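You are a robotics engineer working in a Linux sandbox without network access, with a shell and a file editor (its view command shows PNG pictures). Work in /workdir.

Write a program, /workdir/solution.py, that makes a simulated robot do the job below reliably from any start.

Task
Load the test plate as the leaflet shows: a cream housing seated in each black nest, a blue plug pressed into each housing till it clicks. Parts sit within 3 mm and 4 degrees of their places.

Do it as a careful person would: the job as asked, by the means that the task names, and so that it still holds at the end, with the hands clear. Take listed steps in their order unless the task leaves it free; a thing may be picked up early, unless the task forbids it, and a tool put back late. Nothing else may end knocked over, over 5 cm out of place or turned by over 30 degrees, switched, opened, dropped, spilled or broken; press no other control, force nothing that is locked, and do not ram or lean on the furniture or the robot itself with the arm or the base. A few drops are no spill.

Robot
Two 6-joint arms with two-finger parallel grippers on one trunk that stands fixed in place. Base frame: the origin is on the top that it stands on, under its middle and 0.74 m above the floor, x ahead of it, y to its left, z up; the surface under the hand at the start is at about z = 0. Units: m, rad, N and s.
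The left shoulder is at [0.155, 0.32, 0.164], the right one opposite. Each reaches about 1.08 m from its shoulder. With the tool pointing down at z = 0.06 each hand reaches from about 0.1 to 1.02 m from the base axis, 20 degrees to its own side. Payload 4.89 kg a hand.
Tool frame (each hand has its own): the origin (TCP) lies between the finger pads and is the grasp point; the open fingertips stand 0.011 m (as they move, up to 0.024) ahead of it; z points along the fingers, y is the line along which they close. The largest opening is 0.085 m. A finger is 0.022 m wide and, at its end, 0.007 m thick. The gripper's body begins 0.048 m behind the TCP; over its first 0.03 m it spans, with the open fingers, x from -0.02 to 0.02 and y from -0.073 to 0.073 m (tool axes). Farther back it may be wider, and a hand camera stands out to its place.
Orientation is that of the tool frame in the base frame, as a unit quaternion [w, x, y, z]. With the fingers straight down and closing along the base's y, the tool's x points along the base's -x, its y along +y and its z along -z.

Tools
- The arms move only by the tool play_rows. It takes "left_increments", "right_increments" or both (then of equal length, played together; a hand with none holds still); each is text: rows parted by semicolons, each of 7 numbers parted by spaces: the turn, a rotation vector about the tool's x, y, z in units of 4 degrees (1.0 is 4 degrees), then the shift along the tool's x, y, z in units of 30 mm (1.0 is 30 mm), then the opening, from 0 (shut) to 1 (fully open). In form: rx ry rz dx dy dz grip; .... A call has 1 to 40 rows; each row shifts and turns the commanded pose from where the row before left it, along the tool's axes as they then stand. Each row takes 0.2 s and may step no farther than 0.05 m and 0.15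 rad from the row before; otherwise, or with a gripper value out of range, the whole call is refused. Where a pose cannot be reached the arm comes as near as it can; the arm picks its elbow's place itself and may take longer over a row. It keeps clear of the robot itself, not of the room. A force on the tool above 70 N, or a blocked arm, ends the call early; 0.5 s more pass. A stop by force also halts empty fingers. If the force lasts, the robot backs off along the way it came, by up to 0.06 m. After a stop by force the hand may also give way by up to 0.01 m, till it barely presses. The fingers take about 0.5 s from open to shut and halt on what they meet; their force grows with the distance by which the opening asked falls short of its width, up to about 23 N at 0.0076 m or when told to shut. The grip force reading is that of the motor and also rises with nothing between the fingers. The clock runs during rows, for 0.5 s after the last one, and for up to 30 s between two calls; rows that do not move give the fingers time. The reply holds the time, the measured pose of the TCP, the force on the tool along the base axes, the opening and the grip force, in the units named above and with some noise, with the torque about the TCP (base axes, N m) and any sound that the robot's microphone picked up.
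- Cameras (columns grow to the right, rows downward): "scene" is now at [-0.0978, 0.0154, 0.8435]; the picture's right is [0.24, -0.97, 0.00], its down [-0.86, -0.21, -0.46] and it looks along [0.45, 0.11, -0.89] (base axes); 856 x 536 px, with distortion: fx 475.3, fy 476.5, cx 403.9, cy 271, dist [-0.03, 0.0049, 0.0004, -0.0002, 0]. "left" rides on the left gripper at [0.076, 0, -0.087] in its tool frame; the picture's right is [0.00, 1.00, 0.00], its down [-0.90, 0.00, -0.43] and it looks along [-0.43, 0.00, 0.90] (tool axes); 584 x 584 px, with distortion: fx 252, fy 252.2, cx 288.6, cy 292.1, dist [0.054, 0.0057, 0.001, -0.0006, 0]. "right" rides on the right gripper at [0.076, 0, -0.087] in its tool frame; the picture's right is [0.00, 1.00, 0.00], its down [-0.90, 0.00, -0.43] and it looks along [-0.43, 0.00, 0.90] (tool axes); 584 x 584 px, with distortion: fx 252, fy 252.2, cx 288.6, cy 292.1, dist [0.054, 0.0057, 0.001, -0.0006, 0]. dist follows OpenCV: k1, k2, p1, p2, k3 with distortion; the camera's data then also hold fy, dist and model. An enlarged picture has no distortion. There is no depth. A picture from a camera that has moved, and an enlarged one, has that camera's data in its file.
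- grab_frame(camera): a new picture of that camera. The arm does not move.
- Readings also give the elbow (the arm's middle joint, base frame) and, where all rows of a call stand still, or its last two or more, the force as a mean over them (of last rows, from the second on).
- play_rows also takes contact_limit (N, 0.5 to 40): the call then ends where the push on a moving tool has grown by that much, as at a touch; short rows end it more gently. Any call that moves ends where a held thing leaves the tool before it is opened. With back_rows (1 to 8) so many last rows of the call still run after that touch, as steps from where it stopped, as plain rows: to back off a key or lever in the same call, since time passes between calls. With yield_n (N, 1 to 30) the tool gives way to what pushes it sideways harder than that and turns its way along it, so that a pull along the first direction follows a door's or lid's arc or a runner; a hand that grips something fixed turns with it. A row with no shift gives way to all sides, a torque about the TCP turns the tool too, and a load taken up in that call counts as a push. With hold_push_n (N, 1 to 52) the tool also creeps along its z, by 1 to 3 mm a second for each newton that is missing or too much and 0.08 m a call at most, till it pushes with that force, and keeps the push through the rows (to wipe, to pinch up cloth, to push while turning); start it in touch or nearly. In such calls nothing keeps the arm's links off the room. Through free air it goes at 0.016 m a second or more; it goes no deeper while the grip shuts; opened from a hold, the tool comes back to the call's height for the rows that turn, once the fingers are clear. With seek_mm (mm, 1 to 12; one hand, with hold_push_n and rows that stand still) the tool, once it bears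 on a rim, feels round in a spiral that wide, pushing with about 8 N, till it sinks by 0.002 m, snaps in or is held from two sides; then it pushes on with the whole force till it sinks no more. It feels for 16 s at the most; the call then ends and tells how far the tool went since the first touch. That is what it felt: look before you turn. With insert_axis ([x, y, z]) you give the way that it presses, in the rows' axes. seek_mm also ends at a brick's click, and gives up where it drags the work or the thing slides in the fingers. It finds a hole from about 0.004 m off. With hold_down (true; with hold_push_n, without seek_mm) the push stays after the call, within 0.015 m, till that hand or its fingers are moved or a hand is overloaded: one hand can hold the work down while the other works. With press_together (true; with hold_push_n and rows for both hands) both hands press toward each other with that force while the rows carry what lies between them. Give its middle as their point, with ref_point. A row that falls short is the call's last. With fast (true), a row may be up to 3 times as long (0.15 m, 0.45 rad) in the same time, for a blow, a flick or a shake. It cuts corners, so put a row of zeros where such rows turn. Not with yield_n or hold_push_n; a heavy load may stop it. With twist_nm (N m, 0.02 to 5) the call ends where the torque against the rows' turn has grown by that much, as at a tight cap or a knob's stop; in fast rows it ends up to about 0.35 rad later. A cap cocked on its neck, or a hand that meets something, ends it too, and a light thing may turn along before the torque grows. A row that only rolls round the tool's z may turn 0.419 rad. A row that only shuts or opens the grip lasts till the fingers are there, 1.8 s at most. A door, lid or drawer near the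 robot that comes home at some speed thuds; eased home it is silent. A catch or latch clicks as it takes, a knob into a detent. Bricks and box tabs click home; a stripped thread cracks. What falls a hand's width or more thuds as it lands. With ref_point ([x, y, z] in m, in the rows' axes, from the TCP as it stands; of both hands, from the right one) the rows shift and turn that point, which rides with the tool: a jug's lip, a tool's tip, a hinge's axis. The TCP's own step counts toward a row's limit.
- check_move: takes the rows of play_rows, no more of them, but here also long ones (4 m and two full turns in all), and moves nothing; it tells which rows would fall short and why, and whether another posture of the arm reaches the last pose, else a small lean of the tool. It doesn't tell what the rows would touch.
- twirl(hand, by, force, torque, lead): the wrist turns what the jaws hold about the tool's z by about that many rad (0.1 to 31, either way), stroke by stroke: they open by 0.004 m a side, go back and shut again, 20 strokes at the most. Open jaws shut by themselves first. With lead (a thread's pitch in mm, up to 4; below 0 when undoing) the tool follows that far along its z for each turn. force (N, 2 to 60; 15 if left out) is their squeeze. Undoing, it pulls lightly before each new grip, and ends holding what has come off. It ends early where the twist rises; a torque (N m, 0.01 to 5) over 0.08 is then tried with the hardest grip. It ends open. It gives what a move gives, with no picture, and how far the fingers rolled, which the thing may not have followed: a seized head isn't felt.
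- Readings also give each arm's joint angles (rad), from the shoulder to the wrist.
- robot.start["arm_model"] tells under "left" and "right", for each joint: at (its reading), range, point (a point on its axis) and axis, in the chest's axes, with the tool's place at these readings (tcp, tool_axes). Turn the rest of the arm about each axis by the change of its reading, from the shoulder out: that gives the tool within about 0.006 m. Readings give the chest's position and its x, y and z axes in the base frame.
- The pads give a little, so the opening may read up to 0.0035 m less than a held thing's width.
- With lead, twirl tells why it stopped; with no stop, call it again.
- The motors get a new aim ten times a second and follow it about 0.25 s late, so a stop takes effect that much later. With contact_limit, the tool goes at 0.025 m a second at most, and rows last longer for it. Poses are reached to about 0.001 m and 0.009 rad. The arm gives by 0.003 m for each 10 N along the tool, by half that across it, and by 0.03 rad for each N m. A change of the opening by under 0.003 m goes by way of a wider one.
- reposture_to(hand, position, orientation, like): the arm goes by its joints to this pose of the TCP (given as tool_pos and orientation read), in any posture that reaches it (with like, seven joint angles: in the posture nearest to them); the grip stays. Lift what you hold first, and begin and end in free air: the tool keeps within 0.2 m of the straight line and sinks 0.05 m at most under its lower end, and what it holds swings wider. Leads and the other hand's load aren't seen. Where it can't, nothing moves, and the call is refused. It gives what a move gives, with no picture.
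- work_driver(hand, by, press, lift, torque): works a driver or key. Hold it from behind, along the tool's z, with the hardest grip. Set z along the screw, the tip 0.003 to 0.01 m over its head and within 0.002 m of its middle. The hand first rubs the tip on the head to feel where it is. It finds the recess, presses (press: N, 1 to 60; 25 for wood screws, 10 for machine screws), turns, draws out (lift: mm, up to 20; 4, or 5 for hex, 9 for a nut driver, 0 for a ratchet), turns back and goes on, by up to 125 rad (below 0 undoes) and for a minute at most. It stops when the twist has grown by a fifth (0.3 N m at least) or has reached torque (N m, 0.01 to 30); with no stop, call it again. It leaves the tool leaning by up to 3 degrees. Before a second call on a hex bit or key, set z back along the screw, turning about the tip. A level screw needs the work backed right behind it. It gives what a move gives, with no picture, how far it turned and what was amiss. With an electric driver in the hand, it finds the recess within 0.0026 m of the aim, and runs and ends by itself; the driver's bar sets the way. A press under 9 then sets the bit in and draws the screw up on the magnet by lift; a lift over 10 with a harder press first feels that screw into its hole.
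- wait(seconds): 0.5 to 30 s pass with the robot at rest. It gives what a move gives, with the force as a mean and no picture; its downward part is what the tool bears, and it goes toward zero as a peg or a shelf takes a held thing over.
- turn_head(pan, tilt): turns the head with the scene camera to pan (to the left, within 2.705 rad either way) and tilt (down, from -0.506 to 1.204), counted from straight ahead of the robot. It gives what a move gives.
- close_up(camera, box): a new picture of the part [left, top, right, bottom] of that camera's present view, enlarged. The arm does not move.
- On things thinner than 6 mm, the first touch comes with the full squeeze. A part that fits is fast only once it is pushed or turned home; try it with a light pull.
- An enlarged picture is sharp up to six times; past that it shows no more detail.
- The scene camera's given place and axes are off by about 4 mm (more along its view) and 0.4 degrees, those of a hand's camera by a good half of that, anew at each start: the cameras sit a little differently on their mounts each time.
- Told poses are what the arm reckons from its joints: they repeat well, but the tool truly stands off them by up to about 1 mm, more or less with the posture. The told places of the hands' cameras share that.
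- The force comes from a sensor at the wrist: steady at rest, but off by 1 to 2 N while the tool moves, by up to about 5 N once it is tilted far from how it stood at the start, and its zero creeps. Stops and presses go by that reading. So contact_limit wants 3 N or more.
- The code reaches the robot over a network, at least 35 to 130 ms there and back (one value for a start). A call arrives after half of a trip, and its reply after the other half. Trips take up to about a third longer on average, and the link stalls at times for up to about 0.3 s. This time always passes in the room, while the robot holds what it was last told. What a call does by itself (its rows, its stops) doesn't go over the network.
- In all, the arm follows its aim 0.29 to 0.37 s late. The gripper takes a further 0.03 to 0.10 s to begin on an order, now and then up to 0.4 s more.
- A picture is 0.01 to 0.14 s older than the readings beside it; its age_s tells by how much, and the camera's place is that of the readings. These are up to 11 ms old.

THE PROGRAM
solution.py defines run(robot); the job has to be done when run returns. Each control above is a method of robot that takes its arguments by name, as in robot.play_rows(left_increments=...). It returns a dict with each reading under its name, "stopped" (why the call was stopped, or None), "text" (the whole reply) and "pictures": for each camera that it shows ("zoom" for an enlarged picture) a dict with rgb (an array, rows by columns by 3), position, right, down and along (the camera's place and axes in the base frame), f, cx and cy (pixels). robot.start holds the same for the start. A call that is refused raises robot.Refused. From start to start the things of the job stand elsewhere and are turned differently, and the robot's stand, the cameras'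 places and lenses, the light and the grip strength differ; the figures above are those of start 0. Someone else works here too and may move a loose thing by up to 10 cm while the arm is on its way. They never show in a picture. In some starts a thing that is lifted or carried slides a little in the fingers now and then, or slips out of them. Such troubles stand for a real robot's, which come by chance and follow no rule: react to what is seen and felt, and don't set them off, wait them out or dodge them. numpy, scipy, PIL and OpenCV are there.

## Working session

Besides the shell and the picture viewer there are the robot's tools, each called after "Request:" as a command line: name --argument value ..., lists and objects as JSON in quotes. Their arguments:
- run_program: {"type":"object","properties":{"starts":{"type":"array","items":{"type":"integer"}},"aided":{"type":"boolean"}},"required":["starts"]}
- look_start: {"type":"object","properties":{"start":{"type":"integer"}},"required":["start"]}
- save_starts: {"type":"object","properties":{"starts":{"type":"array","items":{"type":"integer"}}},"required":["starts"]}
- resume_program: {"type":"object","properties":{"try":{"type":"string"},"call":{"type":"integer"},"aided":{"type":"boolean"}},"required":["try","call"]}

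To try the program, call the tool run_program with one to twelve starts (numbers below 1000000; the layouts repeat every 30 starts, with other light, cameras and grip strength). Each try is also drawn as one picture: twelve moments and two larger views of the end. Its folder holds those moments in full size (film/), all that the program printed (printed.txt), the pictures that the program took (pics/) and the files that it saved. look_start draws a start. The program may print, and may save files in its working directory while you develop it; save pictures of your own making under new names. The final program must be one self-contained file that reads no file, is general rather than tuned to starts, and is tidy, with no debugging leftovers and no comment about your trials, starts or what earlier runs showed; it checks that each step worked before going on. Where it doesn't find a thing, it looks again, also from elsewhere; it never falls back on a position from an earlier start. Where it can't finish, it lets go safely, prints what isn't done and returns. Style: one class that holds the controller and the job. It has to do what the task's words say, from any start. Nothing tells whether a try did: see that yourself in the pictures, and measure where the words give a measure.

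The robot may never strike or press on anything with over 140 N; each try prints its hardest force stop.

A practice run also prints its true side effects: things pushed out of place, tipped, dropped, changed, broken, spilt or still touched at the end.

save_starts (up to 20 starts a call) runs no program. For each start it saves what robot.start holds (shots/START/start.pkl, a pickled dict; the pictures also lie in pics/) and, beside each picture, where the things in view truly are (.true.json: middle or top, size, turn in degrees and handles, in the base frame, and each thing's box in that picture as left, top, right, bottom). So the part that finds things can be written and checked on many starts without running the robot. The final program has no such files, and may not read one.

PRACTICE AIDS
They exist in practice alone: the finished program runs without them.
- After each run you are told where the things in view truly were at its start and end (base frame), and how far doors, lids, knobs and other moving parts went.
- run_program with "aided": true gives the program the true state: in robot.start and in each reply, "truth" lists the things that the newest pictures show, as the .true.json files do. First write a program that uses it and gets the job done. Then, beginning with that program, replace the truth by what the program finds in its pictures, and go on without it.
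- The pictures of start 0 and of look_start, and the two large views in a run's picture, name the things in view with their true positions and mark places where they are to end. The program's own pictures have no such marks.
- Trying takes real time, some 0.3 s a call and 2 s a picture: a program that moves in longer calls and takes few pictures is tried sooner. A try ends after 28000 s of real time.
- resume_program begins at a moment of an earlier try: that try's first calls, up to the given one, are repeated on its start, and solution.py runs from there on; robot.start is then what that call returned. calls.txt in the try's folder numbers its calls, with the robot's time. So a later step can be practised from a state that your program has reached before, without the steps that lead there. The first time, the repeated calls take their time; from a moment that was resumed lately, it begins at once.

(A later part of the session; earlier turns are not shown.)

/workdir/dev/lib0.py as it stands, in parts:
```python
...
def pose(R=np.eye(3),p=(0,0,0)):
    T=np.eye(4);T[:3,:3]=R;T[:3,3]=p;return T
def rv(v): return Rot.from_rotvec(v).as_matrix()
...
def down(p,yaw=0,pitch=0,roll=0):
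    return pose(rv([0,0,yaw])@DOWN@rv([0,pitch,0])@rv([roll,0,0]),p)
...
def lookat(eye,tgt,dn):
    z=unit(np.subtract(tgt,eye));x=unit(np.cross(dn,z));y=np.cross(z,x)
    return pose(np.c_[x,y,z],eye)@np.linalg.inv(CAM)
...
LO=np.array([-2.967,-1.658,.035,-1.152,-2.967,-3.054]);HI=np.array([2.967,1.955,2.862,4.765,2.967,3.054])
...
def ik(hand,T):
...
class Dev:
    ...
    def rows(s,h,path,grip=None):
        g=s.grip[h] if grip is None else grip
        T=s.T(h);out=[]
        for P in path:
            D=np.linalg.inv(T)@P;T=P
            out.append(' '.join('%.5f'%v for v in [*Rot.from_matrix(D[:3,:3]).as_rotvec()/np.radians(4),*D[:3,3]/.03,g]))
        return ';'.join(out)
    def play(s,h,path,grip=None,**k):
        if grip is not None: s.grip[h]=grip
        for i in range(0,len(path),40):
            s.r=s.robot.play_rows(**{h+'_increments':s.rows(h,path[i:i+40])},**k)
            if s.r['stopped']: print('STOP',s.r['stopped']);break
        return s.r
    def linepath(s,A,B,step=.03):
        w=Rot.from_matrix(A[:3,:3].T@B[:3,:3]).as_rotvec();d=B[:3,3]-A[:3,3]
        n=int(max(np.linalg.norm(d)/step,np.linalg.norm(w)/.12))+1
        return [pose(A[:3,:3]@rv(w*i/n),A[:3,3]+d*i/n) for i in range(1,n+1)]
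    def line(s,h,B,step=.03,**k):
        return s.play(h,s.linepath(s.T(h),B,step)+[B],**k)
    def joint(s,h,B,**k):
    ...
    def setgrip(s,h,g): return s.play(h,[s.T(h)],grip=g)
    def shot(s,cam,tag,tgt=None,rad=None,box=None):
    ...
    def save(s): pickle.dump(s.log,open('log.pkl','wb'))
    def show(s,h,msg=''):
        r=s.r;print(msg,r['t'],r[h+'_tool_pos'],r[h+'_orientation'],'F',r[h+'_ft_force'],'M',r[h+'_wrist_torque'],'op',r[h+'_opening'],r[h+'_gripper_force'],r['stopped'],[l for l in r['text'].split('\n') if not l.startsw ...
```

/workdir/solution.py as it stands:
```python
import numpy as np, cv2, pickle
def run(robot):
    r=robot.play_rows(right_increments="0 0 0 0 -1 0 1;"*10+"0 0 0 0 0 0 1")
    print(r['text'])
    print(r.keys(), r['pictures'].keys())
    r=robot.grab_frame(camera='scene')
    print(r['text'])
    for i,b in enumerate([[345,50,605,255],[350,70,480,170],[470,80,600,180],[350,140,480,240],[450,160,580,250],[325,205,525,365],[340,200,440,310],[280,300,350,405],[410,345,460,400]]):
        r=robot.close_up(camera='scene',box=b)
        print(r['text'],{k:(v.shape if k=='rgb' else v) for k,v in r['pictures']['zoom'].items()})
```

```bash
cd /workdir; cat > dev/e1.py <<'E'
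def run(robot):
    d=Dev(robot);h='left'
    for p,yaw,pitch in [((.218,.42,.09),0,0),((.218,.42,.09),1.57,0),((.167,.558,.09),.9,0),((.148,.518,.02),.9,0),((.25,.42,.02),0,0),((.0,0.,.05),-1.5,0),((.3,-.6,.05),-1.5,0)]:
        r=robot.check_move(left_increments=d.rows(h,[down((.4,.45,.25),0),down(np.add(p,[0,0,.15]),yaw,pitch),down(p,yaw,pitch)]))
        print(p,yaw,r['text'],[k for k in r])
    d.shot('scene','s0')
    d.joint('left',down((.35,.85,.35),1.2))
    h='right'
    # plate views
    c=np.array([.33,.085,.03])
    for k,(e,dn) in enumerate([((.30,.085,.42),(1,0,0)),((.16,.085,.33),(1,0,0)),((.3,-.1,.33),(0,1,0)),((.3,.22,.33),(0,-1,0)),((.36,.085,.36),(-1,-1,0)),((.2,-.08,.28),(1,1,0))]):
        T=lookat(e,c,dn)
        q=ik(h,T);print(k,None if q is None else np.round(q,2),np.round(T[:3,3],3))
        if q is None or not((q>LO).all() and (q<HI).all()):continue
        d.joint(h,T);d.shot(h,'plate');d.shot(h,'platez',c,.18)
    d.joint(h,down((.3,-.1,.3),0))
    for yaw in (0,1.57):
        for g in (1,.6,0):
            d.play(h,d.linepath(d.T(h),down((.3,-.1,.3),yaw,-.6*(yaw==0),.6*(yaw>0)))+[down((.3,-.1,.3),yaw,-.6*(yaw==0),.6*(yaw>0))]*3,grip=g)
            d.shot('scene','grip',d.T(h)[:3,3]-.06*d.T(h)[:3,2],.12)
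            if yaw==0:d.shot(h,'fing')
    d.save()
E
cat dev/lib0.py dev/e1.py > solution.py
```

```text
(no output)
```

Request:
run_program --starts '[24]' --aided true

```text
start 24: the program ran to its end; ended at 37 s after 40 calls; force stops 0; side effects: none; picture: runs/005_start24/film.png
truly, at the start (base frame, m): valve housing middle [0.083, 0.148, 0.052], turned -85.0 degrees; valve housing middle [0.34, 0.36, 0.06], turned -95.0 degrees; valve housing middle [0.436, 0.352, 0.06], turned -95.0 degrees; test plug middle [0.482, -0.15, 0.013], turned 131.0 degrees; test plug middle [0.127, -0.002, 0.013], turned -46.0 degrees; test plug middle [0.171, -0.063, 0.013], turned 8.0 degrees; leaflet middle [0.629, 0.104, 0.133], turned -89.0 degrees; pocket tray middle [0.339, 0.358, 0.011], turned -95.0 degrees; plug tray middle [0.328, -0.185, 0.006], turned -90.0 degrees
truly, at the end (base frame, m): valve housing middle [0.083, 0.148, 0.052], turned -85.0 degrees; valve housing middle [0.34, 0.36, 0.06], turned -95.0 degrees; valve housing middle [0.436, 0.352, 0.06], turned -95.0 degrees; test plug middle [0.482, -0.15, 0.013], turned 131.0 degrees; test plug middle [0.127, -0.002, 0.013], turned -46.0 degrees; test plug middle [0.171, -0.063, 0.013], turned 8.0 degrees; plug tray middle [0.328, -0.185, 0.006], turned -90.0 degrees; retaining cap middle [0.318, -0.323, 0.012], turned 90.0 degrees; retaining cap middle [0.248, -0.323, 0.012], turned 90.0 degrees; retaining cap middle [0.388, -0.323, 0.012], turned 90.0 degrees; diaphragm tray middle [0.318, -0.355, 0.005], turned -90.0 degrees; leaflet middle [0.629, 0.104, 0.133], turned -89.0 degrees
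(0.218, 0.42, 0.09) 0 left hand would fall short: row 2, 3 (row 2: the arm would meet the robot's body; short by 0.009 m and 0.0 rad; no clear posture reaches the last pose from here; it does with the tool turned by [0.0, 0.524, 0.0] rad about the base axes) ['stopped', 'text', 'left hand would fall short', 'truth', 'pictures']
(0.218, 0.42, 0.09) 1.57 left hand would fall short: row 3 (row 3: the arm would meet the robot's body; short by 0.145 m and 0.0 rad; no clear posture reaches the last pose from here; it does with the tool turned by [0.192, 0.192, 0.0] rad about the base axes) ['stopped', 'text', 'left hand would fall short', 'truth', 'pictures']
(0.167, 0.558, 0.09) 0.9 left hand would fall short: row 3 (row 3: the arm would meet the robot's body; short by 0.136 m and 0.0 rad; no clear posture reaches the last pose from here; it does with the tool turned by [-0.209, 0.157, 0.0] rad about the base axes) ['stopped', 'text', 'left hand would fall short', 'truth', 'pictures']
(0.148, 0.518, 0.02) 0.9 left hand would fall short: row 2, 3 (row 2: the arm would meet the robot's body; short by 0.102 m and 0.332 rad; no clear posture reaches the last pose from here; it does with the tool turned by [-0.401, 0.332, 0.0] rad about the base axes) ['stopped', 'text', 'left hand would fall short', 'truth', 'pictures']
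(0.25, 0.42, 0.02) 0 left hand would fall short: row 3 (row 3: the arm would meet the robot's body; short by 0.133 m and 0.0 rad; another posture of the arm reaches the last pose) ['stopped', 'text', 'left hand would fall short', 'truth', 'pictures']
(0.0, 0.0, 0.05) -1.5 left hand would fall short: row 2, 3 (row 2: the arm would meet the robot's body; short by 0.064 m and 0.157 rad; no clear posture reaches the last pose from here) ['stopped', 'text', 'left hand would fall short', 'truth', 'pictures']
(0.3, -0.6, 0.05) -1.5 left hand would fall short: row 2, 3 (row 2: the arm would meet the other arm; short by 0.733 m and 1.047 rad; no clear posture reaches the last pose from here) ['stopped', 'text', 'left hand would fall short', 'truth', 'pictures']
0 [0.73 0.29 1.3  1.31 1.33 0.69] [0.34  0.085 0.311]
1 [1.   0.08 1.75 1.87 1.63 1.  ] [0.242 0.085 0.249]
2 [ 0.73 -0.13  1.98  2.    1.56 -0.85] [ 0.308 -0.015  0.252]
3 [0.97 0.26 1.57 1.9  1.64 2.53] [0.309 0.146 0.242]
4 [ 0.79 -0.03  1.99  2.35  1.51 -3.11] [0.328 0.063 0.251]
5 [ 0.76 -0.2   2.18  2.23  1.47  0.  ] [ 0.263 -0.008  0.215]
```

```bash
cd /workdir; ls runs/005_start24; cat > dev/sheet.py <<'E'
import sys,pickle,cv2,numpy as np
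def sheet(ims,out,cols=3,h=520):
    ims=[cv2.resize(i,(int(i.shape[1]*h/i.shape[0]),h),interpolation=cv2.INTER_AREA) for i in ims]
    w=max(i.shape[1] for i in ims);ims=[np.pad(i,((0,0),(0,w-i.shape[1]),(0,0))) for i in ims]
    while len(ims)%cols: ims.append(ims[0]*0)
    cv2.imwrite(out,np.vstack([np.hstack(ims[i:i+cols]) for i in range(0,len(ims),cols)])[:,:,::-1])
if __name__=='__main__':
    L=pickle.load(open(sys.argv[1]+'/log.pkl','rb'))
    ims=[]
    for i,l in enumerate(L):
        if l['tag'] in sys.argv[2].split(','):
            im=l['pic']['rgb'].copy();cv2.putText(im,str(i),(5,30),0,1,(255,0,0),2);ims.append(im)
    sheet(ims,'/workdir/dev/a.png',int(sys.argv[3]) if len(sys.argv)>3 else 3,int(sys.argv[4]) if len(sys.argv)>4 else 520)
E
python3 dev/sheet.py runs/005_start24 platez; cp dev/a.png dev/b.png;  python3 dev/sheet.py runs/005_start24 grip,fing 3 360
```

```text
calls.txt
film
film.png
log.pkl
pics
printed.txt
solution.py
```

View /workdir/dev/b.png

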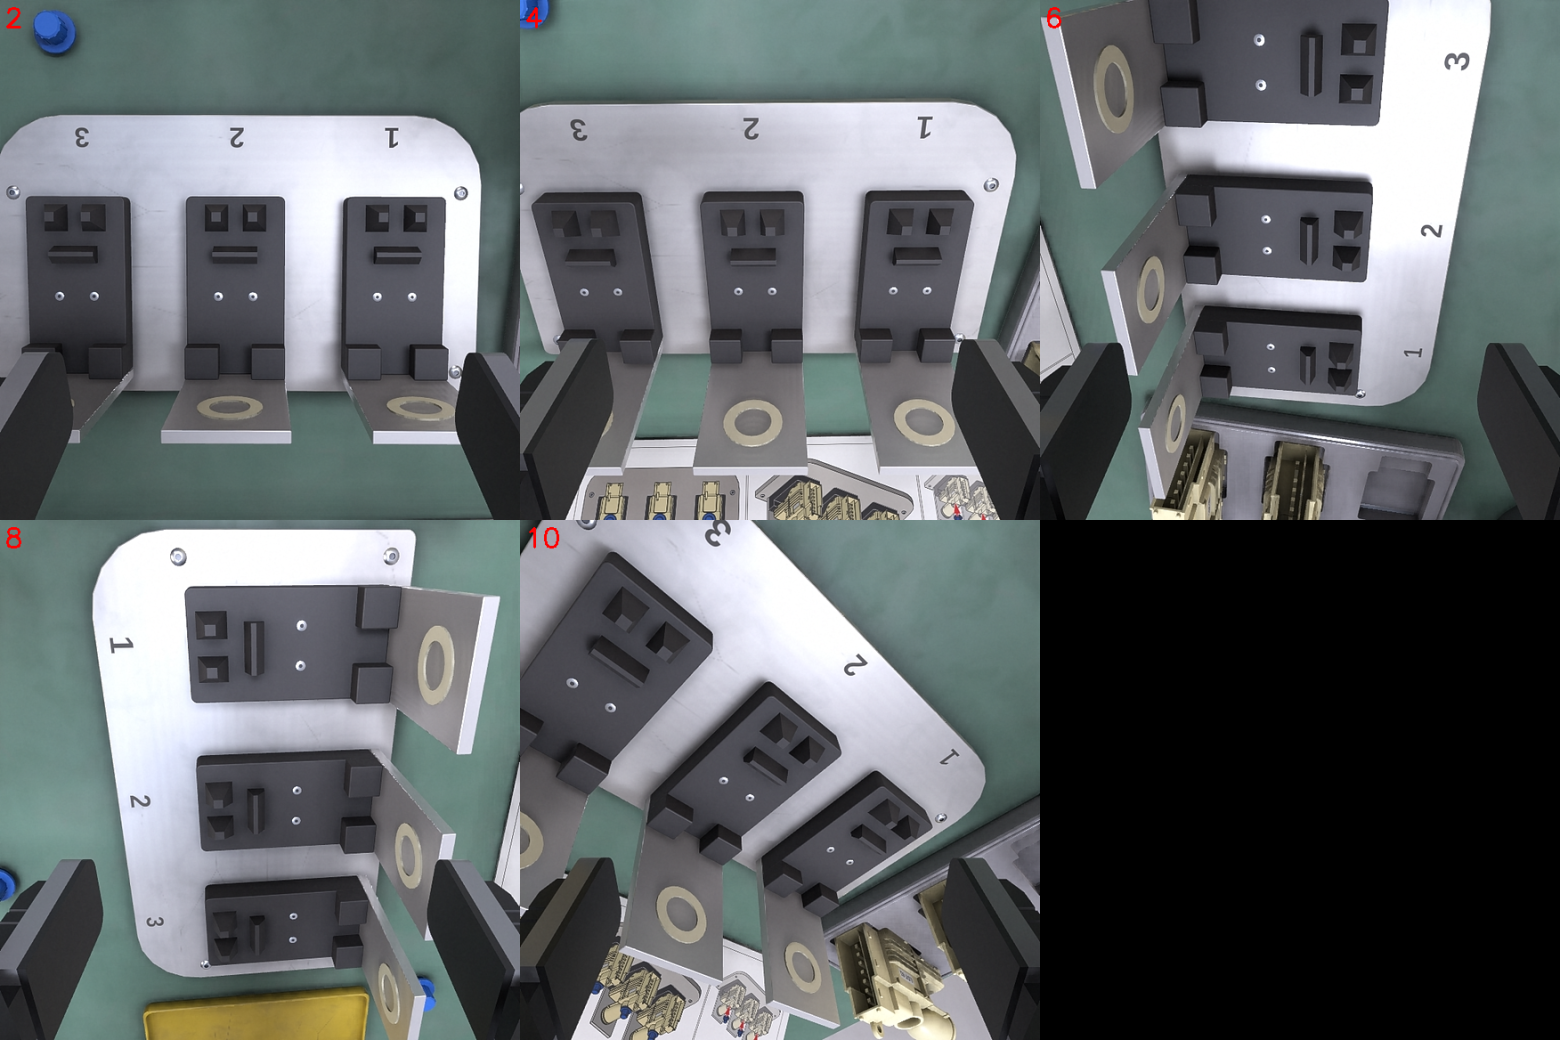

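View /workdir/dev/a.png

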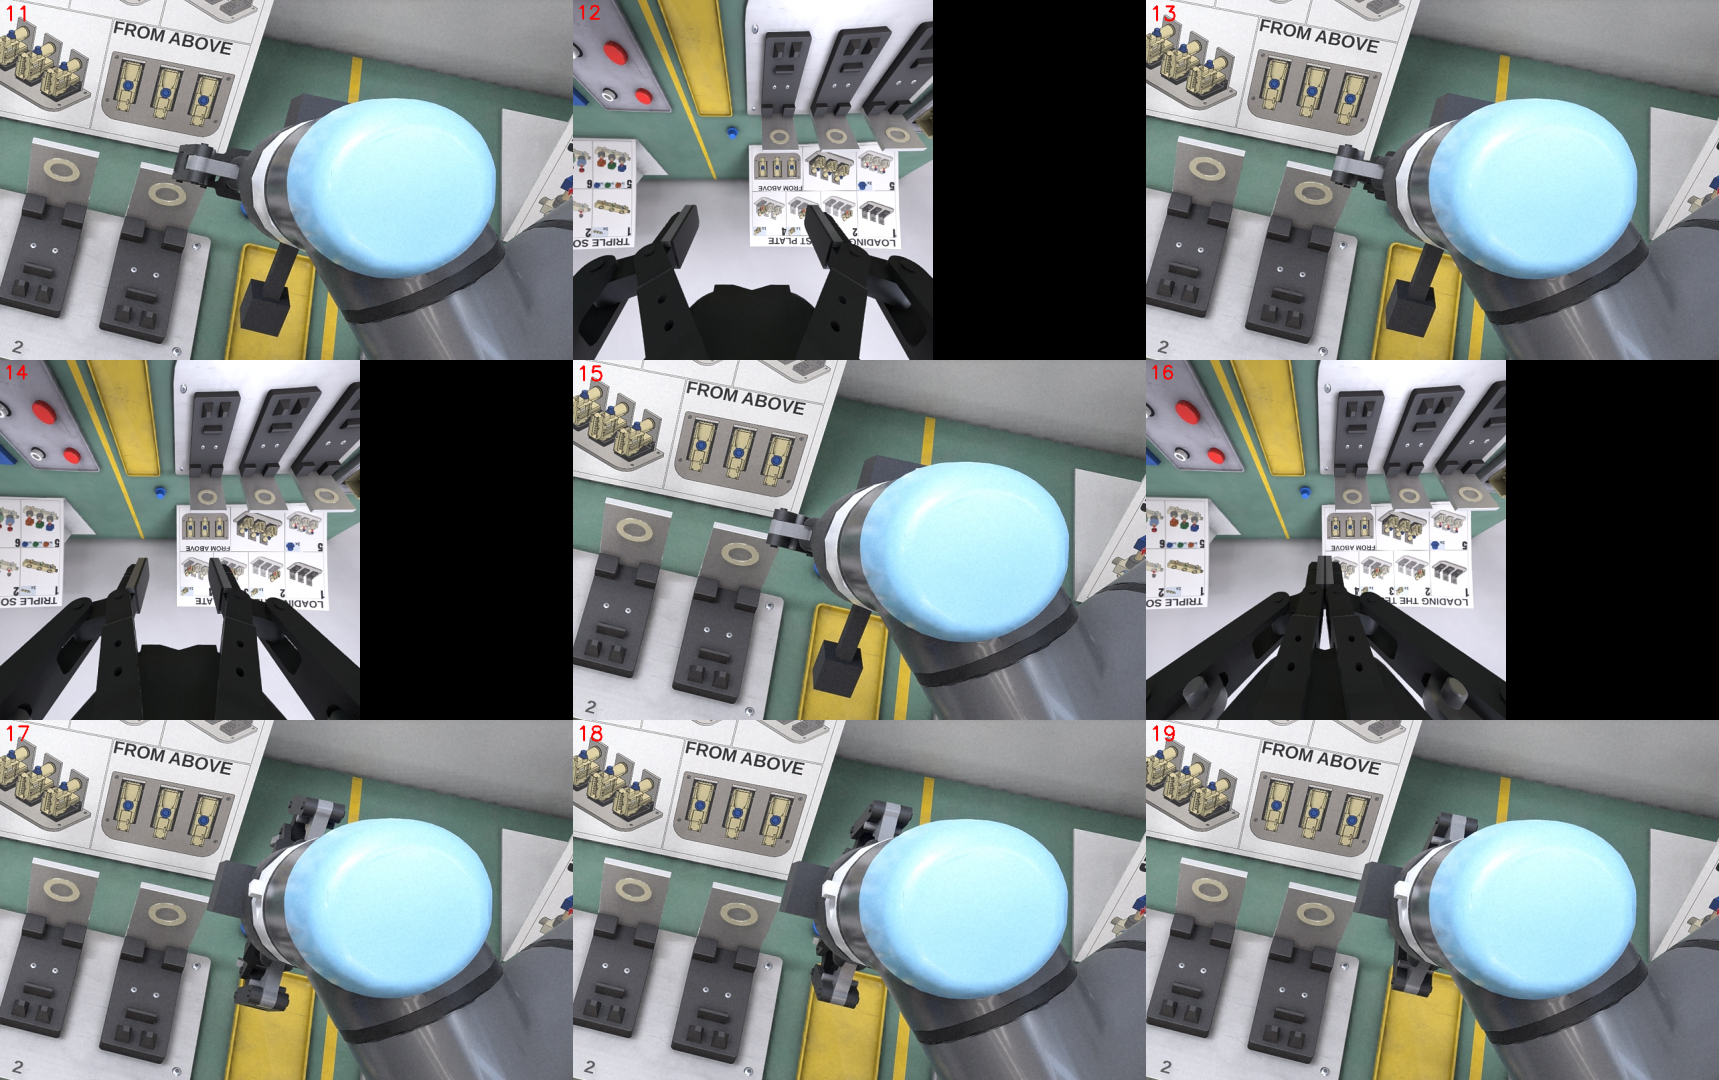

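```bash
cd /workdir; cat > dev/e2.py <<'E'
def run(robot):
    d=Dev(robot)
    d.shot('scene','s0')
    d.joint('left',down((.35,.85,.35),1.2))
    h='right'
    c=np.array([.083,.148,.06]);yaw=np.radians(-85)
    for k,(e,dn) in enumerate([((.083,.148,.36),(-1,0,0)),((.083,.148,.30),(0,1,0)),((.26,.148,.28),(-1,0,0)),((.083,-.02,.30),(0,1,0)),((.22,.02,.28),(-1,1,0)),((.22,.25,.30),(-1,-.2,0))]):
        T=lookat(e,c,dn)
        q=ik(h,T)
        if q is None or not((q>LO).all() and (q<HI).all()):
            T=lookat(e,c,-np.array(dn));q=ik(h,T)
        print(k,None if q is None else np.round(q,2),np.round(T[:3,3],3))
        if q is None or not((q>LO).all() and (q<HI).all()) or T[2,3]<.17:continue
        d.joint(h,T);d.shot(h,'hz',c,.095)
    G=down((.083,.148,.075),yaw+np.pi)
    d.joint(h,pose(p=(0,0,.12))@G);d.show(h,'above')
    d.line(h,G,contact_limit=10);d.show(h,'down')
    d.shot(h,'in')
    d.setgrip(h,0);d.show(h,'closed')
    d.shot(h,'in')
    d.line(h,pose(p=(0,0,.2))@G);d.r=robot.wait(seconds=.5);d.show(h,'lift')
    d.shot(h,'in');print(d.log[-1]['truth'])
    P=np.array([.3,-.1,.35])
    d.joint(h,down(P,np.pi/2))
    T=lookat((.3,.25,.33),P-[0,0,.02],(0,0,1))
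    print(ik('left',T))
    d.joint('left',down((.35,.5,.4),0))
    T=lookat((.42,.25,.33),P-[0,0,.02],(0,0,1))
    for dn in ((0,0,1),(0,0,-1),(1,0,0),(-1,0,0)): print(dn,ik('left',lookat((.42,.25,.33),P-[0,0,.02],dn)))
    d.save()
E
cat dev/lib0.py dev/e2.py > solution.py
```

```text
(no output)
```

Request:
run_program --starts '[24]' --aided true

```text
start 24: the program ran to its end; ended at 45 s after 24 calls; force stops 0; side effects: none; picture: runs/006_start24/film.png
truly, at the start (base frame, m): valve housing middle [0.083, 0.148, 0.052], turned -85.0 degrees; valve housing middle [0.34, 0.36, 0.06], turned -95.0 degrees; valve housing middle [0.436, 0.352, 0.06], turned -95.0 degrees; test plug middle [0.482, -0.15, 0.013], turned 131.0 degrees; test plug middle [0.127, -0.002, 0.013], turned -46.0 degrees; test plug middle [0.171, -0.063, 0.013], turned 8.0 degrees; leaflet middle [0.629, 0.104, 0.133], turned -89.0 degrees; pocket tray middle [0.339, 0.358, 0.011], turned -95.0 degrees; plug tray middle [0.328, -0.185, 0.006], turned -90.0 degrees
truly, at the end (base frame, m): valve housing middle [0.088, 0.099, 0.025], turned -138.0 degrees; valve housing middle [0.34, 0.36, 0.06], turned -95.0 degrees; valve housing middle [0.436, 0.352, 0.06], turned -95.0 degrees; test plug middle [0.482, -0.15, 0.013], turned 131.0 degrees; test plug middle [0.127, -0.002, 0.013], turned -46.0 degrees; test plug middle [0.171, -0.063, 0.013], turned 8.0 degrees; plug tray middle [0.328, -0.185, 0.006], turned -90.0 degrees; retaining cap middle [0.318, -0.323, 0.012], turned 90.0 degrees; pocket tray middle [0.339, 0.358, 0.011], turned -95.0 degrees; retaining cap middle [0.248, -0.323, 0.012], turned 90.0 degrees; retaining cap middle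 [0.388, -0.323, 0.012], turned 90.0 degrees; diaphragm tray middle [0.318, -0.355, 0.005], turned -90.0 degrees
name': 'valve housing', 'centre': [0.083, 0.147, 0.25], 'size': [0.148, 0.052, 0.104], 'yaw': -85.0, 'tilt': 1, 'foot_top_z': [0.197, 0.303]}, {'name': 'valve housing', 'centre': [0.34, 0.36, 0.06], 'size': [0.148, 0.052, 0.104], 'yaw': -95.0, 'tilt': 0, 'foot_top_z': [0.007, 0.113]}, {'name': 'valve housing', 'centre': [0.436, 0.352, 0.06], 'size': [0.148, 0.052, 0.104], 'yaw': -95.0, 'tilt': 0, 'foot_top_z': [0.007, 0.113]}, {'name': 'test plug', 'centre': [0.482, -0.15, 0.013], 'size': [0.029, 0.029, 0.026], 'yaw': 131.0, 'tilt': 0, 'foot_top_z': [0.0, 0.026]}, {'name': 'test plug', 'centre': [0.127, -0.002, 0.013], 'size': [0.029, 0.029, 0.026], 'yaw': -46.0, 'tilt': 0, 'foot_top_z': [0.0, 0.026]}, {'name': 'test plug', 'centre': [0.171, -0.063, 0.013], 'size': [0.029, 0.029, 0.026], 'yaw': 8.0, 'tilt': 0, 'foot_top_z': [0.0, 0.026]}, {'name': 'pocket tray', 'centre': [0.339, 0.358, 0.011], 'size': [0.18, 0.296, 0.022], 'yaw': -95.0, 'tilt': 0, 'foot_top_z': [0.0, 0.022]}]
STOP stopped in row 10 (right hand): the held thing left the tool; the commanded pose is now the measured one
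short 0.013083577492413923 t: 41.9
left_tool_pos: [0.3507, 0.8498, 0.3498]
left_orientation: [-0.001, -0.564, 0.826, 0.0]
left_ft_force: [-0.5, -0.7, -0.7]
left_wrist_torque: [0.1, -0.08, 0.03]
left_opening: 0.0853
left_gripper_force: 0.1
left_joint angles: [-1.237, 0.023, 0.0, 1.539, 1.562, 1.573, -0.04]
left_elbow: [0.0701, 0.4269, 0.5889]
right_tool_pos: [0.2987, -0.087, 0.3493]
right_orientation: [-0.004, 0.711, -0.703, -0.002]
right_ft_force: [0.3, -0.1, 0.3]
right_wrist_torque: [0.02, 0.04, -0.01]
right_opening: 0.0
right_gripper_force: 19.6
right_joint angles: [0.611, -0.253, 0.0, 1.785, 1.538, 1.564, -0.972]
right_elbow: [-0.0309, -0.4751, 0.575]
right joints allow a turn about the tool's z of: [4.014, -2.094]
chest position: [-0.0001, -0.0, 0.164]
chest axes: [[1.0, -0.0001, 0.0], [0.0001, 1.0, 0.0], [0.0, 0.0, 1.0]]
head pan, tilt: [0.267, 1.115]
heard: thud
stopped in row 10 (right hand): the held thing left the tool; the commanded pose is now the measured one
[-0.31468403 -0.67726331  2.1853509   0.932351    0.53877779 -2.21826694]
(0, 0, 1) [-0.16895777 -0.19509832  1.88034097  0.89782795  0.65592703 -2.47341446]
(0, 0, -1) [-0.16895777  0.43283825  1.94925866  0.02791896  0.65592703 -0.6681782 ]
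(1, 0, 0) [-0.04135748  0.35726035  1.55742948  0.3438935   0.81657473 -1.57079633]
(-1, 0, 0) [-0.43144811 -0.32409716  2.25157673  0.35668323  0.31668774  1.57079633]
```

```bash
cd /workdir; head -c 1800 runs/006_start24/printed.txt; python3 dev/sheet.py runs/006_start24 hz,in 3 560
```

```text
0 [ 1.53  0.21  1.66  1.89  2.02 -1.61] [0.052 0.148 0.249]
short 0.023394498082820698 t: 8.5
left_tool_pos: [0.3504, 0.85, 0.3498]
left_orientation: [-0.001, -0.564, 0.826, 0.0]
left_ft_force: [-0.2, -0.2, 0.1]
left_wrist_torque: [0.04, -0.04, 0.01]
left_opening: 0.0853
left_gripper_force: 0.0
left_joint angles: [-1.237, 0.023, 0.0, 1.539, 1.562, 1.573, -0.04]
left_elbow: [0.0701, 0.4269, 0.5889]
right_tool_pos: [0.0743, 0.1475, 0.2553]
right_orientation: [-0.007, 0.973, -0.091, 0.211]
right_ft_force: [1.3, 2.1, -0.4]
right_wrist_torque: [-0.24, 0.17, -0.13]
right_opening: 0.0853
right_gripper_force: 0.2
right_joint angles: [1.485, 0.204, 0.0, 1.639, 1.855, 1.995, -1.473]
right_elbow: [0.06, -0.333, 0.5799]
right hand out of reach, approached as far as the arm can: row 24 (row 24: the arm would meet the robot's body; short by 0.01 m and 0.07 rad)
right joints allow a turn about the tool's z of: [4.538, -1.571]
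chest position: [-0.0001, -0.0, 0.164]
chest axes: [[1.0, 0.0, 0.0], [0.0, 1.0, 0.0], [0.0, 0.0, 1.0]]
head pan, tilt: [0.267, 1.115]
1 [ 1.35  0.53  1.24  1.34  1.67 -0.2 ] [0.083 0.179 0.189]
2 [ 1.06  0.24  1.63  1.76  1.37 -2.09] [0.166 0.148 0.213]
3 [ 1.22 -0.09  2.01  2.08  1.51 -0.35] [0.083 0.069 0.227]
4 [ 1.    0.01  1.93  1.97  1.31 -1.35] [0.151 0.086 0.216]
5 [ 1.25  0.53  1.16  1.38  1.62 -2.06] [0.141 0.211 0.225]
above 28.3 [0.0841, 0.1481, 0.1952] [0.001, 0.739, -0.674, 0.001] F [0.6, 0.6, -0.2] M [-0.08, 0.09, -0.01] op 0.0853 0.0 None []
down 33.9 [0.0828, 0.1485, 0.0751] [-0.001, 0.736, -0.677, -0.003] F [0.5, 0.1, 0.0] M [-0.01, 0.07, 0.01] op 0.0853 0.0 None []
closed 35.9 [0.0827, 0.1489, 0.076] [-0.001, 0.736, -0.677, -0.003] F [0.3, -0.7, 2.8] M [-0.03, 0.08, 0.01] op 0.0487 26.7 None []
lift 39.2 [0.0821, 0.1473, 0.2738] [0.001, 0.736, 
```

View /workdir/dev/a.png

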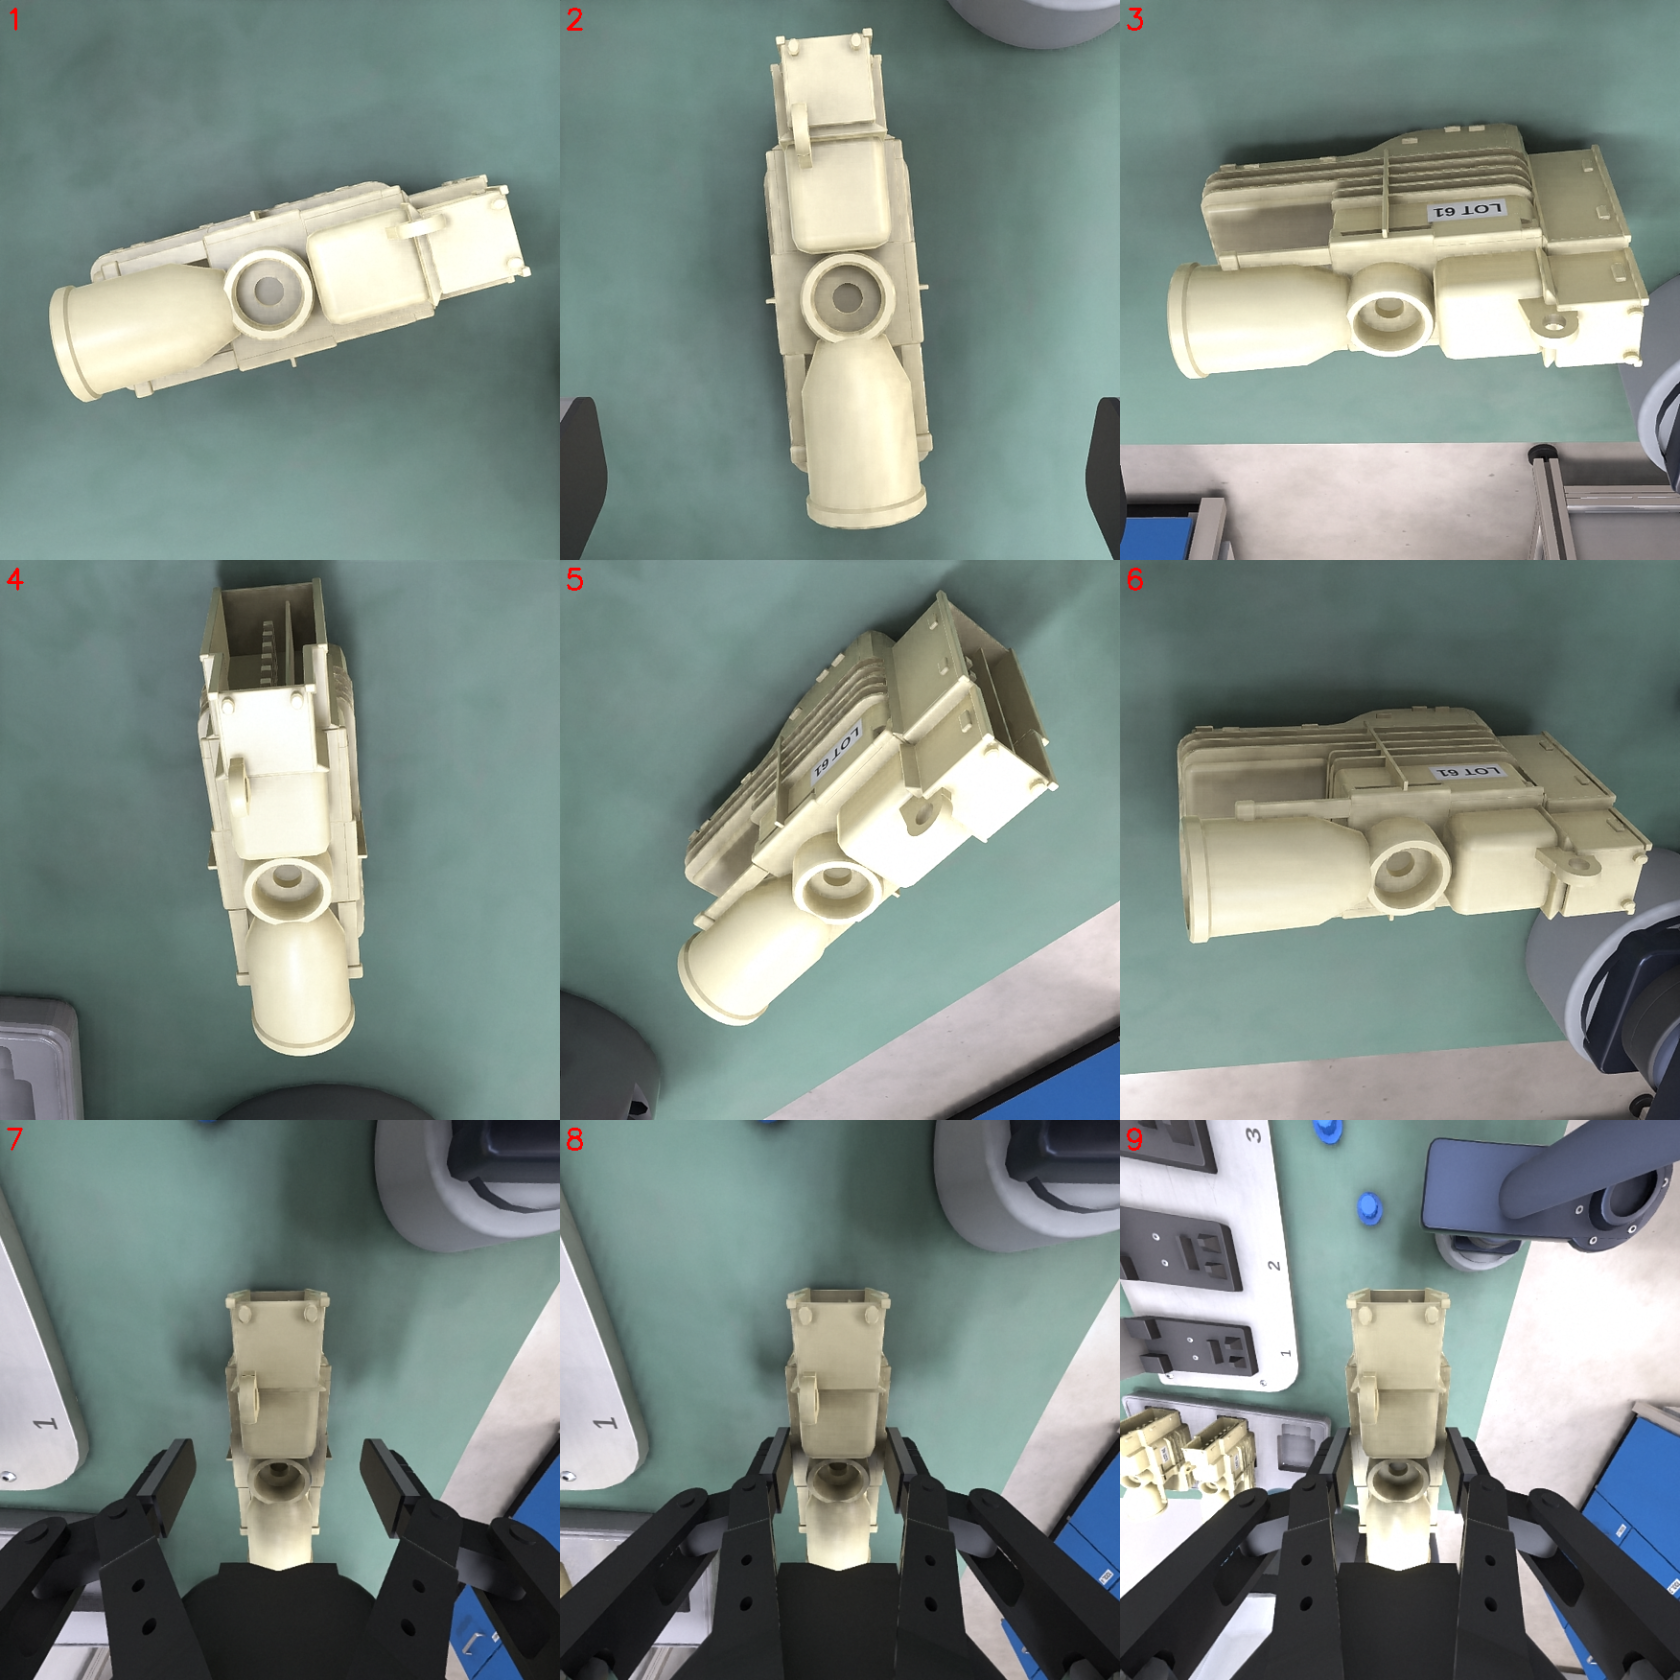

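```bash
cd /workdir; grep -a '^lift' runs/006_start24/printed.txt; cat > dev/e3.py <<'E'
def run(robot):
    d=Dev(robot)
    tr=robot.start['truth']
    H=[t for t in tr if t['name']=='valve housing' and t['centre'][0]<.2][0]
    print(H)
    d.joint('left',down((.35,.85,.35),1.2))
    h='right'
    c=np.array(H['centre']);yaw=np.radians(H['yaw']);ax=np.array([np.cos(yaw),np.sin(yaw),0])
    def tru():
        d.shot(h,'in');t=min([t for t in d.log[-1]['truth'] if t['name']=='valve housing'],key=lambda t:np.linalg.norm(t['centre']-d.T(h)[:3,3]));print('   ',t['centre'],t['yaw'],t['tilt']);return t
    for k,(dx,z) in enumerate([(.012,.085),(.02,.075),(.012,.065),(0,.075),(0,.1),(-.02,.085)]):
        G=down(c*[1,1,0]+ax*dx+[0,0,z],yaw+np.pi)
        if k==0:d.joint(h,pose(p=(0,0,.1))@G)
        else: d.line(h,pose(p=(0,0,.06))@G)
        d.line(h,G)
        d.setgrip(h,0);d.show(h,f'closed {dx} {z}')
        U=pose(p=(0,0,.02))@G
        d.line(h,U,step=.01);d.r=robot.wait(seconds=1);d.show(h,'lift');tru()
        for i in range(2):
            d.line(h,U@pose(rv([0,0,.5]),(0,0,0)));d.line(h,U)
        d.r=robot.wait(seconds=3);d.show(h,'shake');tru()
        d.line(h,G,step=.01,contact_limit=6);d.setgrip(h,1);t=tru()
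        c=np.array(t['centre']);yaw=np.radians(t['yaw']);ax=np.array([np.cos(yaw),np.sin(yaw),0])
        if t['tilt']>20:break
    d.save()
E
cat dev/lib0.py dev/e3.py > solution.py
```

```text
lift 39.2 [0.0821, 0.1473, 0.2738] [0.001, 0.736, -0.677, -0.001] F [0.6, -0.2, -1.6] M [0.06, 0.07, -0.01] op 0.0487 27.0 None []
```

Request:
run_program --starts '[24,54]' --aided true

```text
start 24: the program ran to its end; ended at 133 s after 91 calls; force stops 0; side effects: none; picture: runs/007_start24/film.png
truly, at the start (base frame, m): valve housing middle [0.083, 0.148, 0.052], turned -85.0 degrees; valve housing middle [0.34, 0.36, 0.06], turned -95.0 degrees; valve housing middle [0.436, 0.352, 0.06], turned -95.0 degrees; test plug middle [0.482, -0.15, 0.013], turned 131.0 degrees; test plug middle [0.127, -0.002, 0.013], turned -46.0 degrees; test plug middle [0.171, -0.063, 0.013], turned 8.0 degrees; leaflet middle [0.629, 0.104, 0.133], turned -89.0 degrees; pocket tray middle [0.339, 0.358, 0.011], turned -95.0 degrees; plug tray middle [0.328, -0.185, 0.006], turned -90.0 degrees
truly, at the end (base frame, m): valve housing middle [0.086, 0.141, 0.052], turned -86.0 degrees; valve housing middle [0.34, 0.36, 0.06], turned -95.0 degrees; valve housing middle [0.436, 0.352, 0.06], turned -95.0 degrees; test plug middle [0.482, -0.15, 0.013], turned 131.0 degrees; test plug middle [0.127, -0.002, 0.013], turned -46.0 degrees; test plug middle [0.171, -0.063, 0.013], turned 8.0 degrees; pocket tray middle [0.339, 0.358, 0.011], turned -95.0 degrees; plug tray middle [0.328, -0.185, 0.006], turned -90.0 degrees
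 0.0953] [-0.001, 0.737, -0.676, -0.003] F [0.3, 0.2, -1.4] M [-0.03, 0.04, -0.01] op 0.0493 26.0 None []
    [0.083, 0.148, 0.072] -85.0 0
    [0.084, 0.149, 0.052] -85.0 0
closed 0.012 0.065 52.8 [0.085, 0.1372, 0.0652] [0.0, 0.737, -0.676, -0.002] F [0.3, 0.3, 0.4] M [-0.02, 0.04, 0.01] op 0.0487 26.9 None []
lift 55.6 [0.085, 0.1375, 0.0842] [0.001, 0.74, -0.673, 0.001] F [0.3, 0.0, -1.7] M [0.0, 0.04, -0.01] op 0.0487 26.8 None []
    [0.085, 0.149, 0.071] -85.0 0
shake 66.6 [0.0854, 0.1375, 0.0848] [0.001, 0.738, -0.674, 0.001] F [0.4, 0.2, -1.5] M [-0.04, 0.04, 0.0] op 0.0487 27.0 None []
    [0.085, 0.149, 0.069] -85.0 2
STOP stopped in row 3 (right hand): the force on the tool changed by as much as was asked; the commanded pose now lies on the row's line, as far along as the tool got
    [0.084, 0.146, 0.052] -85.0 0
closed 0 0.075 74.0 [0.0833, 0.1462, 0.0755] [0.0, 0.735, -0.678, 0.001] F [0.2, 0.2, 0.6] M [-0.04, 0.0, 0.0] op 0.0487 26.1 None []
lift 76.8 [0.0844, 0.1462, 0.0947] [0.003, 0.738, -0.675, -0.002] F [0.5, 0.4, -1.6] M [-0.05, 0.06, 0.0] op 0.0487 27.2 None []
    [0.085, 0.146, 0.071] -85.0 0
shake 87.8 [0.0842, 0.1463, 0.0952] [-0.001, 0.738, -0.675, 0.0] F [0.1, 0.3, -1.2] M [-0.03, 0.0, 0.0] op 0.0487 26.4 None []
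    [0.085, 0.146, 0.072] -85.0 0
    [0.085, 0.145, 0.052] -85.0 0
closed 0 0.1 94.9 [0.0843, 0.1452, 0.0997] [-0.001, 0.738, -0.675, 0.001] F [-0.1, 0.0, 0.9] M [0.01, -0.03, 0.0] op 0.0319 26.5 None []
lift 97.9 [0.0852, 0.1449, 0.1206] [0.003, 0.739, -0.674, -0.002] F [0.4, -0.1, -1.5] M [0.03, 0.04, -0.01] op 0.0319 26.3 None []
    [0.085, 0.145, 0.073] -85.0 1
shake 108.9 [0.0849, 0.1448, 0.1196] [0.0, 0.734, -0.68, 0.001] F [0.6, -0.4, -1.3] M [0.06, 0.07, 0.0] op 0.0319 27.0 None []
    [0.086, 0.145, 0.072] -86.0 0
    [0.086, 0.144, 0.052] -85.0 0
closed -0.02 0.085 116.4 [0.0851, 0.165, 0.0886] [-0.002, 0.737, -0.676, -0.003] F [2.0, 1.9, 8.2] M [-0.16, 0.06, 0.0] op 0.0381 26.5 None []
lift 119.2 [0.0841, 0.1633, 0.1015] [0.001, 0.737, -0.676, 0.001] F [0.2, 0.4, -1.5] M [-0.01, 0.02, -0.02] op 0.0381 25.9 None []
    [0.086, 0.143, 0.065] -86.0 3
shake 130.2 [0.0845, 0.1641, 0.1052] [-0.001, 0.735, -0.678, 0.001] F [0.0, 0.3, -1.1] M [0.0, -0.02, 0.0] op 0.0381 25.7 None []
    [0.086, 0.144, 0.069] -86.0 3
STOP stopped in row 4 (right hand): the force on the tool changed by as much as was asked; the commanded pose now lies on the row's line, as far along as the tool got
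    [0.086, 0.141, 0.052] -86.0 0

start 54: the program ran to its end; ended at 136 s after 91 calls; force stops 0; side effects: none; picture: runs/007_start54/film.png
truly, at the start (base frame, m): valve housing middle [0.083, 0.148, 0.052], turned -85.0 degrees; valve housing middle [0.34, 0.36, 0.06], turned -95.0 degrees; valve housing middle [0.436, 0.351, 0.06], turned -95.0 degrees; test plug middle [0.482, -0.15, 0.013], turned 131.0 degrees; test plug middle [0.127, -0.002, 0.013], turned -46.0 degrees; test plug middle [0.171, -0.063, 0.013], turned 8.0 degrees; leaflet middle [0.629, 0.104, 0.133], turned -89.0 degrees; pocket tray middle [0.34, 0.358, 0.011], turned -95.0 degrees; plug tray middle [0.328, -0.185, 0.006], turned -90.0 degrees
truly, at the end (base frame, m): valve housing middle [0.074, 0.143, 0.052], turned -92.0 degrees; valve housing middle [0.34, 0.36, 0.06], turned -95.0 degrees; valve housing middle [0.436, 0.351, 0.06], turned -95.0 degrees; test plug middle [0.482, -0.15, 0.013], turned 131.0 degrees; test plug middle [0.127, -0.002, 0.013], turned -46.0 degrees; test plug middle [0.171, -0.063, 0.013], turned 8.0 degrees; pocket tray middle [0.34, 0.358, 0.011], turned -95.0 degrees; plug tray middle [0.328, -0.185, 0.006], turned -90.0 degrees
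 0
    [0.083, 0.148, 0.052] -85.0 0
closed 0.012 0.065 54.5 [0.084, 0.1363, 0.0655] [0.0, 0.74, -0.672, 0.004] F [-0.6, 0.7, 0.6] M [-0.13, -0.09, -0.02] op 0.0491 29.3 None []
lift 57.3 [0.0841, 0.1357, 0.0843] [0.001, 0.737, -0.676, -0.002] F [0.0, 0.2, -1.5] M [-0.06, 0.02, -0.05] op 0.0491 29.3 None []
    [0.083, 0.148, 0.071] -85.0 1
shake 68.6 [0.084, 0.1359, 0.0854] [-0.003, 0.735, -0.678, 0.002] F [0.2, 0.8, -0.6] M [-0.15, 0.03, 0.0] op 0.0491 30.0 None []
    [0.083, 0.148, 0.072] -86.0 0
    [0.083, 0.148, 0.052] -85.0 0
closed 0 0.075 76.8 [0.0832, 0.148, 0.0755] [0.001, 0.738, -0.675, -0.001] F [-1.1, -0.1, 4.0] M [-0.14, -0.13, -0.01] op 0.0488 30.0 None []
lift 79.7 [0.0829, 0.1475, 0.0939] [0.001, 0.738, -0.675, -0.001] F [0.0, 0.3, -1.4] M [-0.07, -0.01, -0.02] op 0.0488 29.4 None []
    [0.083, 0.147, 0.071] -85.0 0
shake 90.9 [0.0838, 0.1484, 0.0949] [-0.001, 0.736, -0.677, -0.001] F [-0.9, 0.2, -0.9] M [-0.05, -0.15, -0.02] op 0.0488 29.5 None []
    [0.084, 0.148, 0.071] -85.0 0
    [0.083, 0.147, 0.052] -85.0 0
closed 0 0.1 98.2 [0.0831, 0.1471, 0.0999] [0.001, 0.736, -0.678, -0.001] F [-1.0, 0.6, 0.5] M [-0.15, -0.13, -0.03] op 0.0312 29.8 None []
lift 101.3 [0.0828, 0.1467, 0.1202] [0.0, 0.738, -0.674, -0.001] F [-0.4, 0.3, -0.5] M [-0.06, -0.04, -0.04] op 0.0312 30.0 None []
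    [0.082, 0.147, 0.072] -84.0 0
STOP stopped in row 1 (right hand): the held thing left the tool; the commanded pose is now the measured one
shake 110.6 [0.083, 0.1469, 0.12] [0.0, 0.738, -0.675, 0.001] F [-1.2, 0.7, 0.6] M [-0.13, -0.18, -0.03] op 0.0 24.1 None []
    [0.083, 0.147, 0.052] -91.0 0
STOP stopped in row 4 (right hand): the force on the tool changed by as much as was asked; the commanded pose now lies on the row's line, as far along as the tool got
    [0.075, 0.147, 0.052] -92.0 0
closed -0.02 0.085 118.5 [0.0764, 0.1679, 0.0883] [0.003, -0.693, 0.721, 0.002] F [1.6, 2.5, 5.9] M [-0.18, 0.02, -0.01] op 0.0378 29.9 None []
lift 121.4 [0.075, 0.1661, 0.1016] [-0.002, -0.693, 0.721, 0.001] F [-0.2, 0.9, -1.3] M [-0.12, -0.04, -0.02] op 0.0378 29.4 None []
    [0.074, 0.146, 0.065] -92.0 3
shake 132.6 [0.0762, 0.1669, 0.1045] [0.0, -0.691, 0.722, 0.0] F [-0.1, 0.7, -0.4] M [-0.08, 0.0, -0.02] op 0.0378 28.9 None []
    [0.075, 0.147, 0.068] -93.0 3
STOP stopped in row 3 (right hand): the force on the tool changed by as much as was asked; the commanded pose now lies on the row's line, as far along as the tool got
    [0.074, 0.143, 0.052] -92.0 0
```

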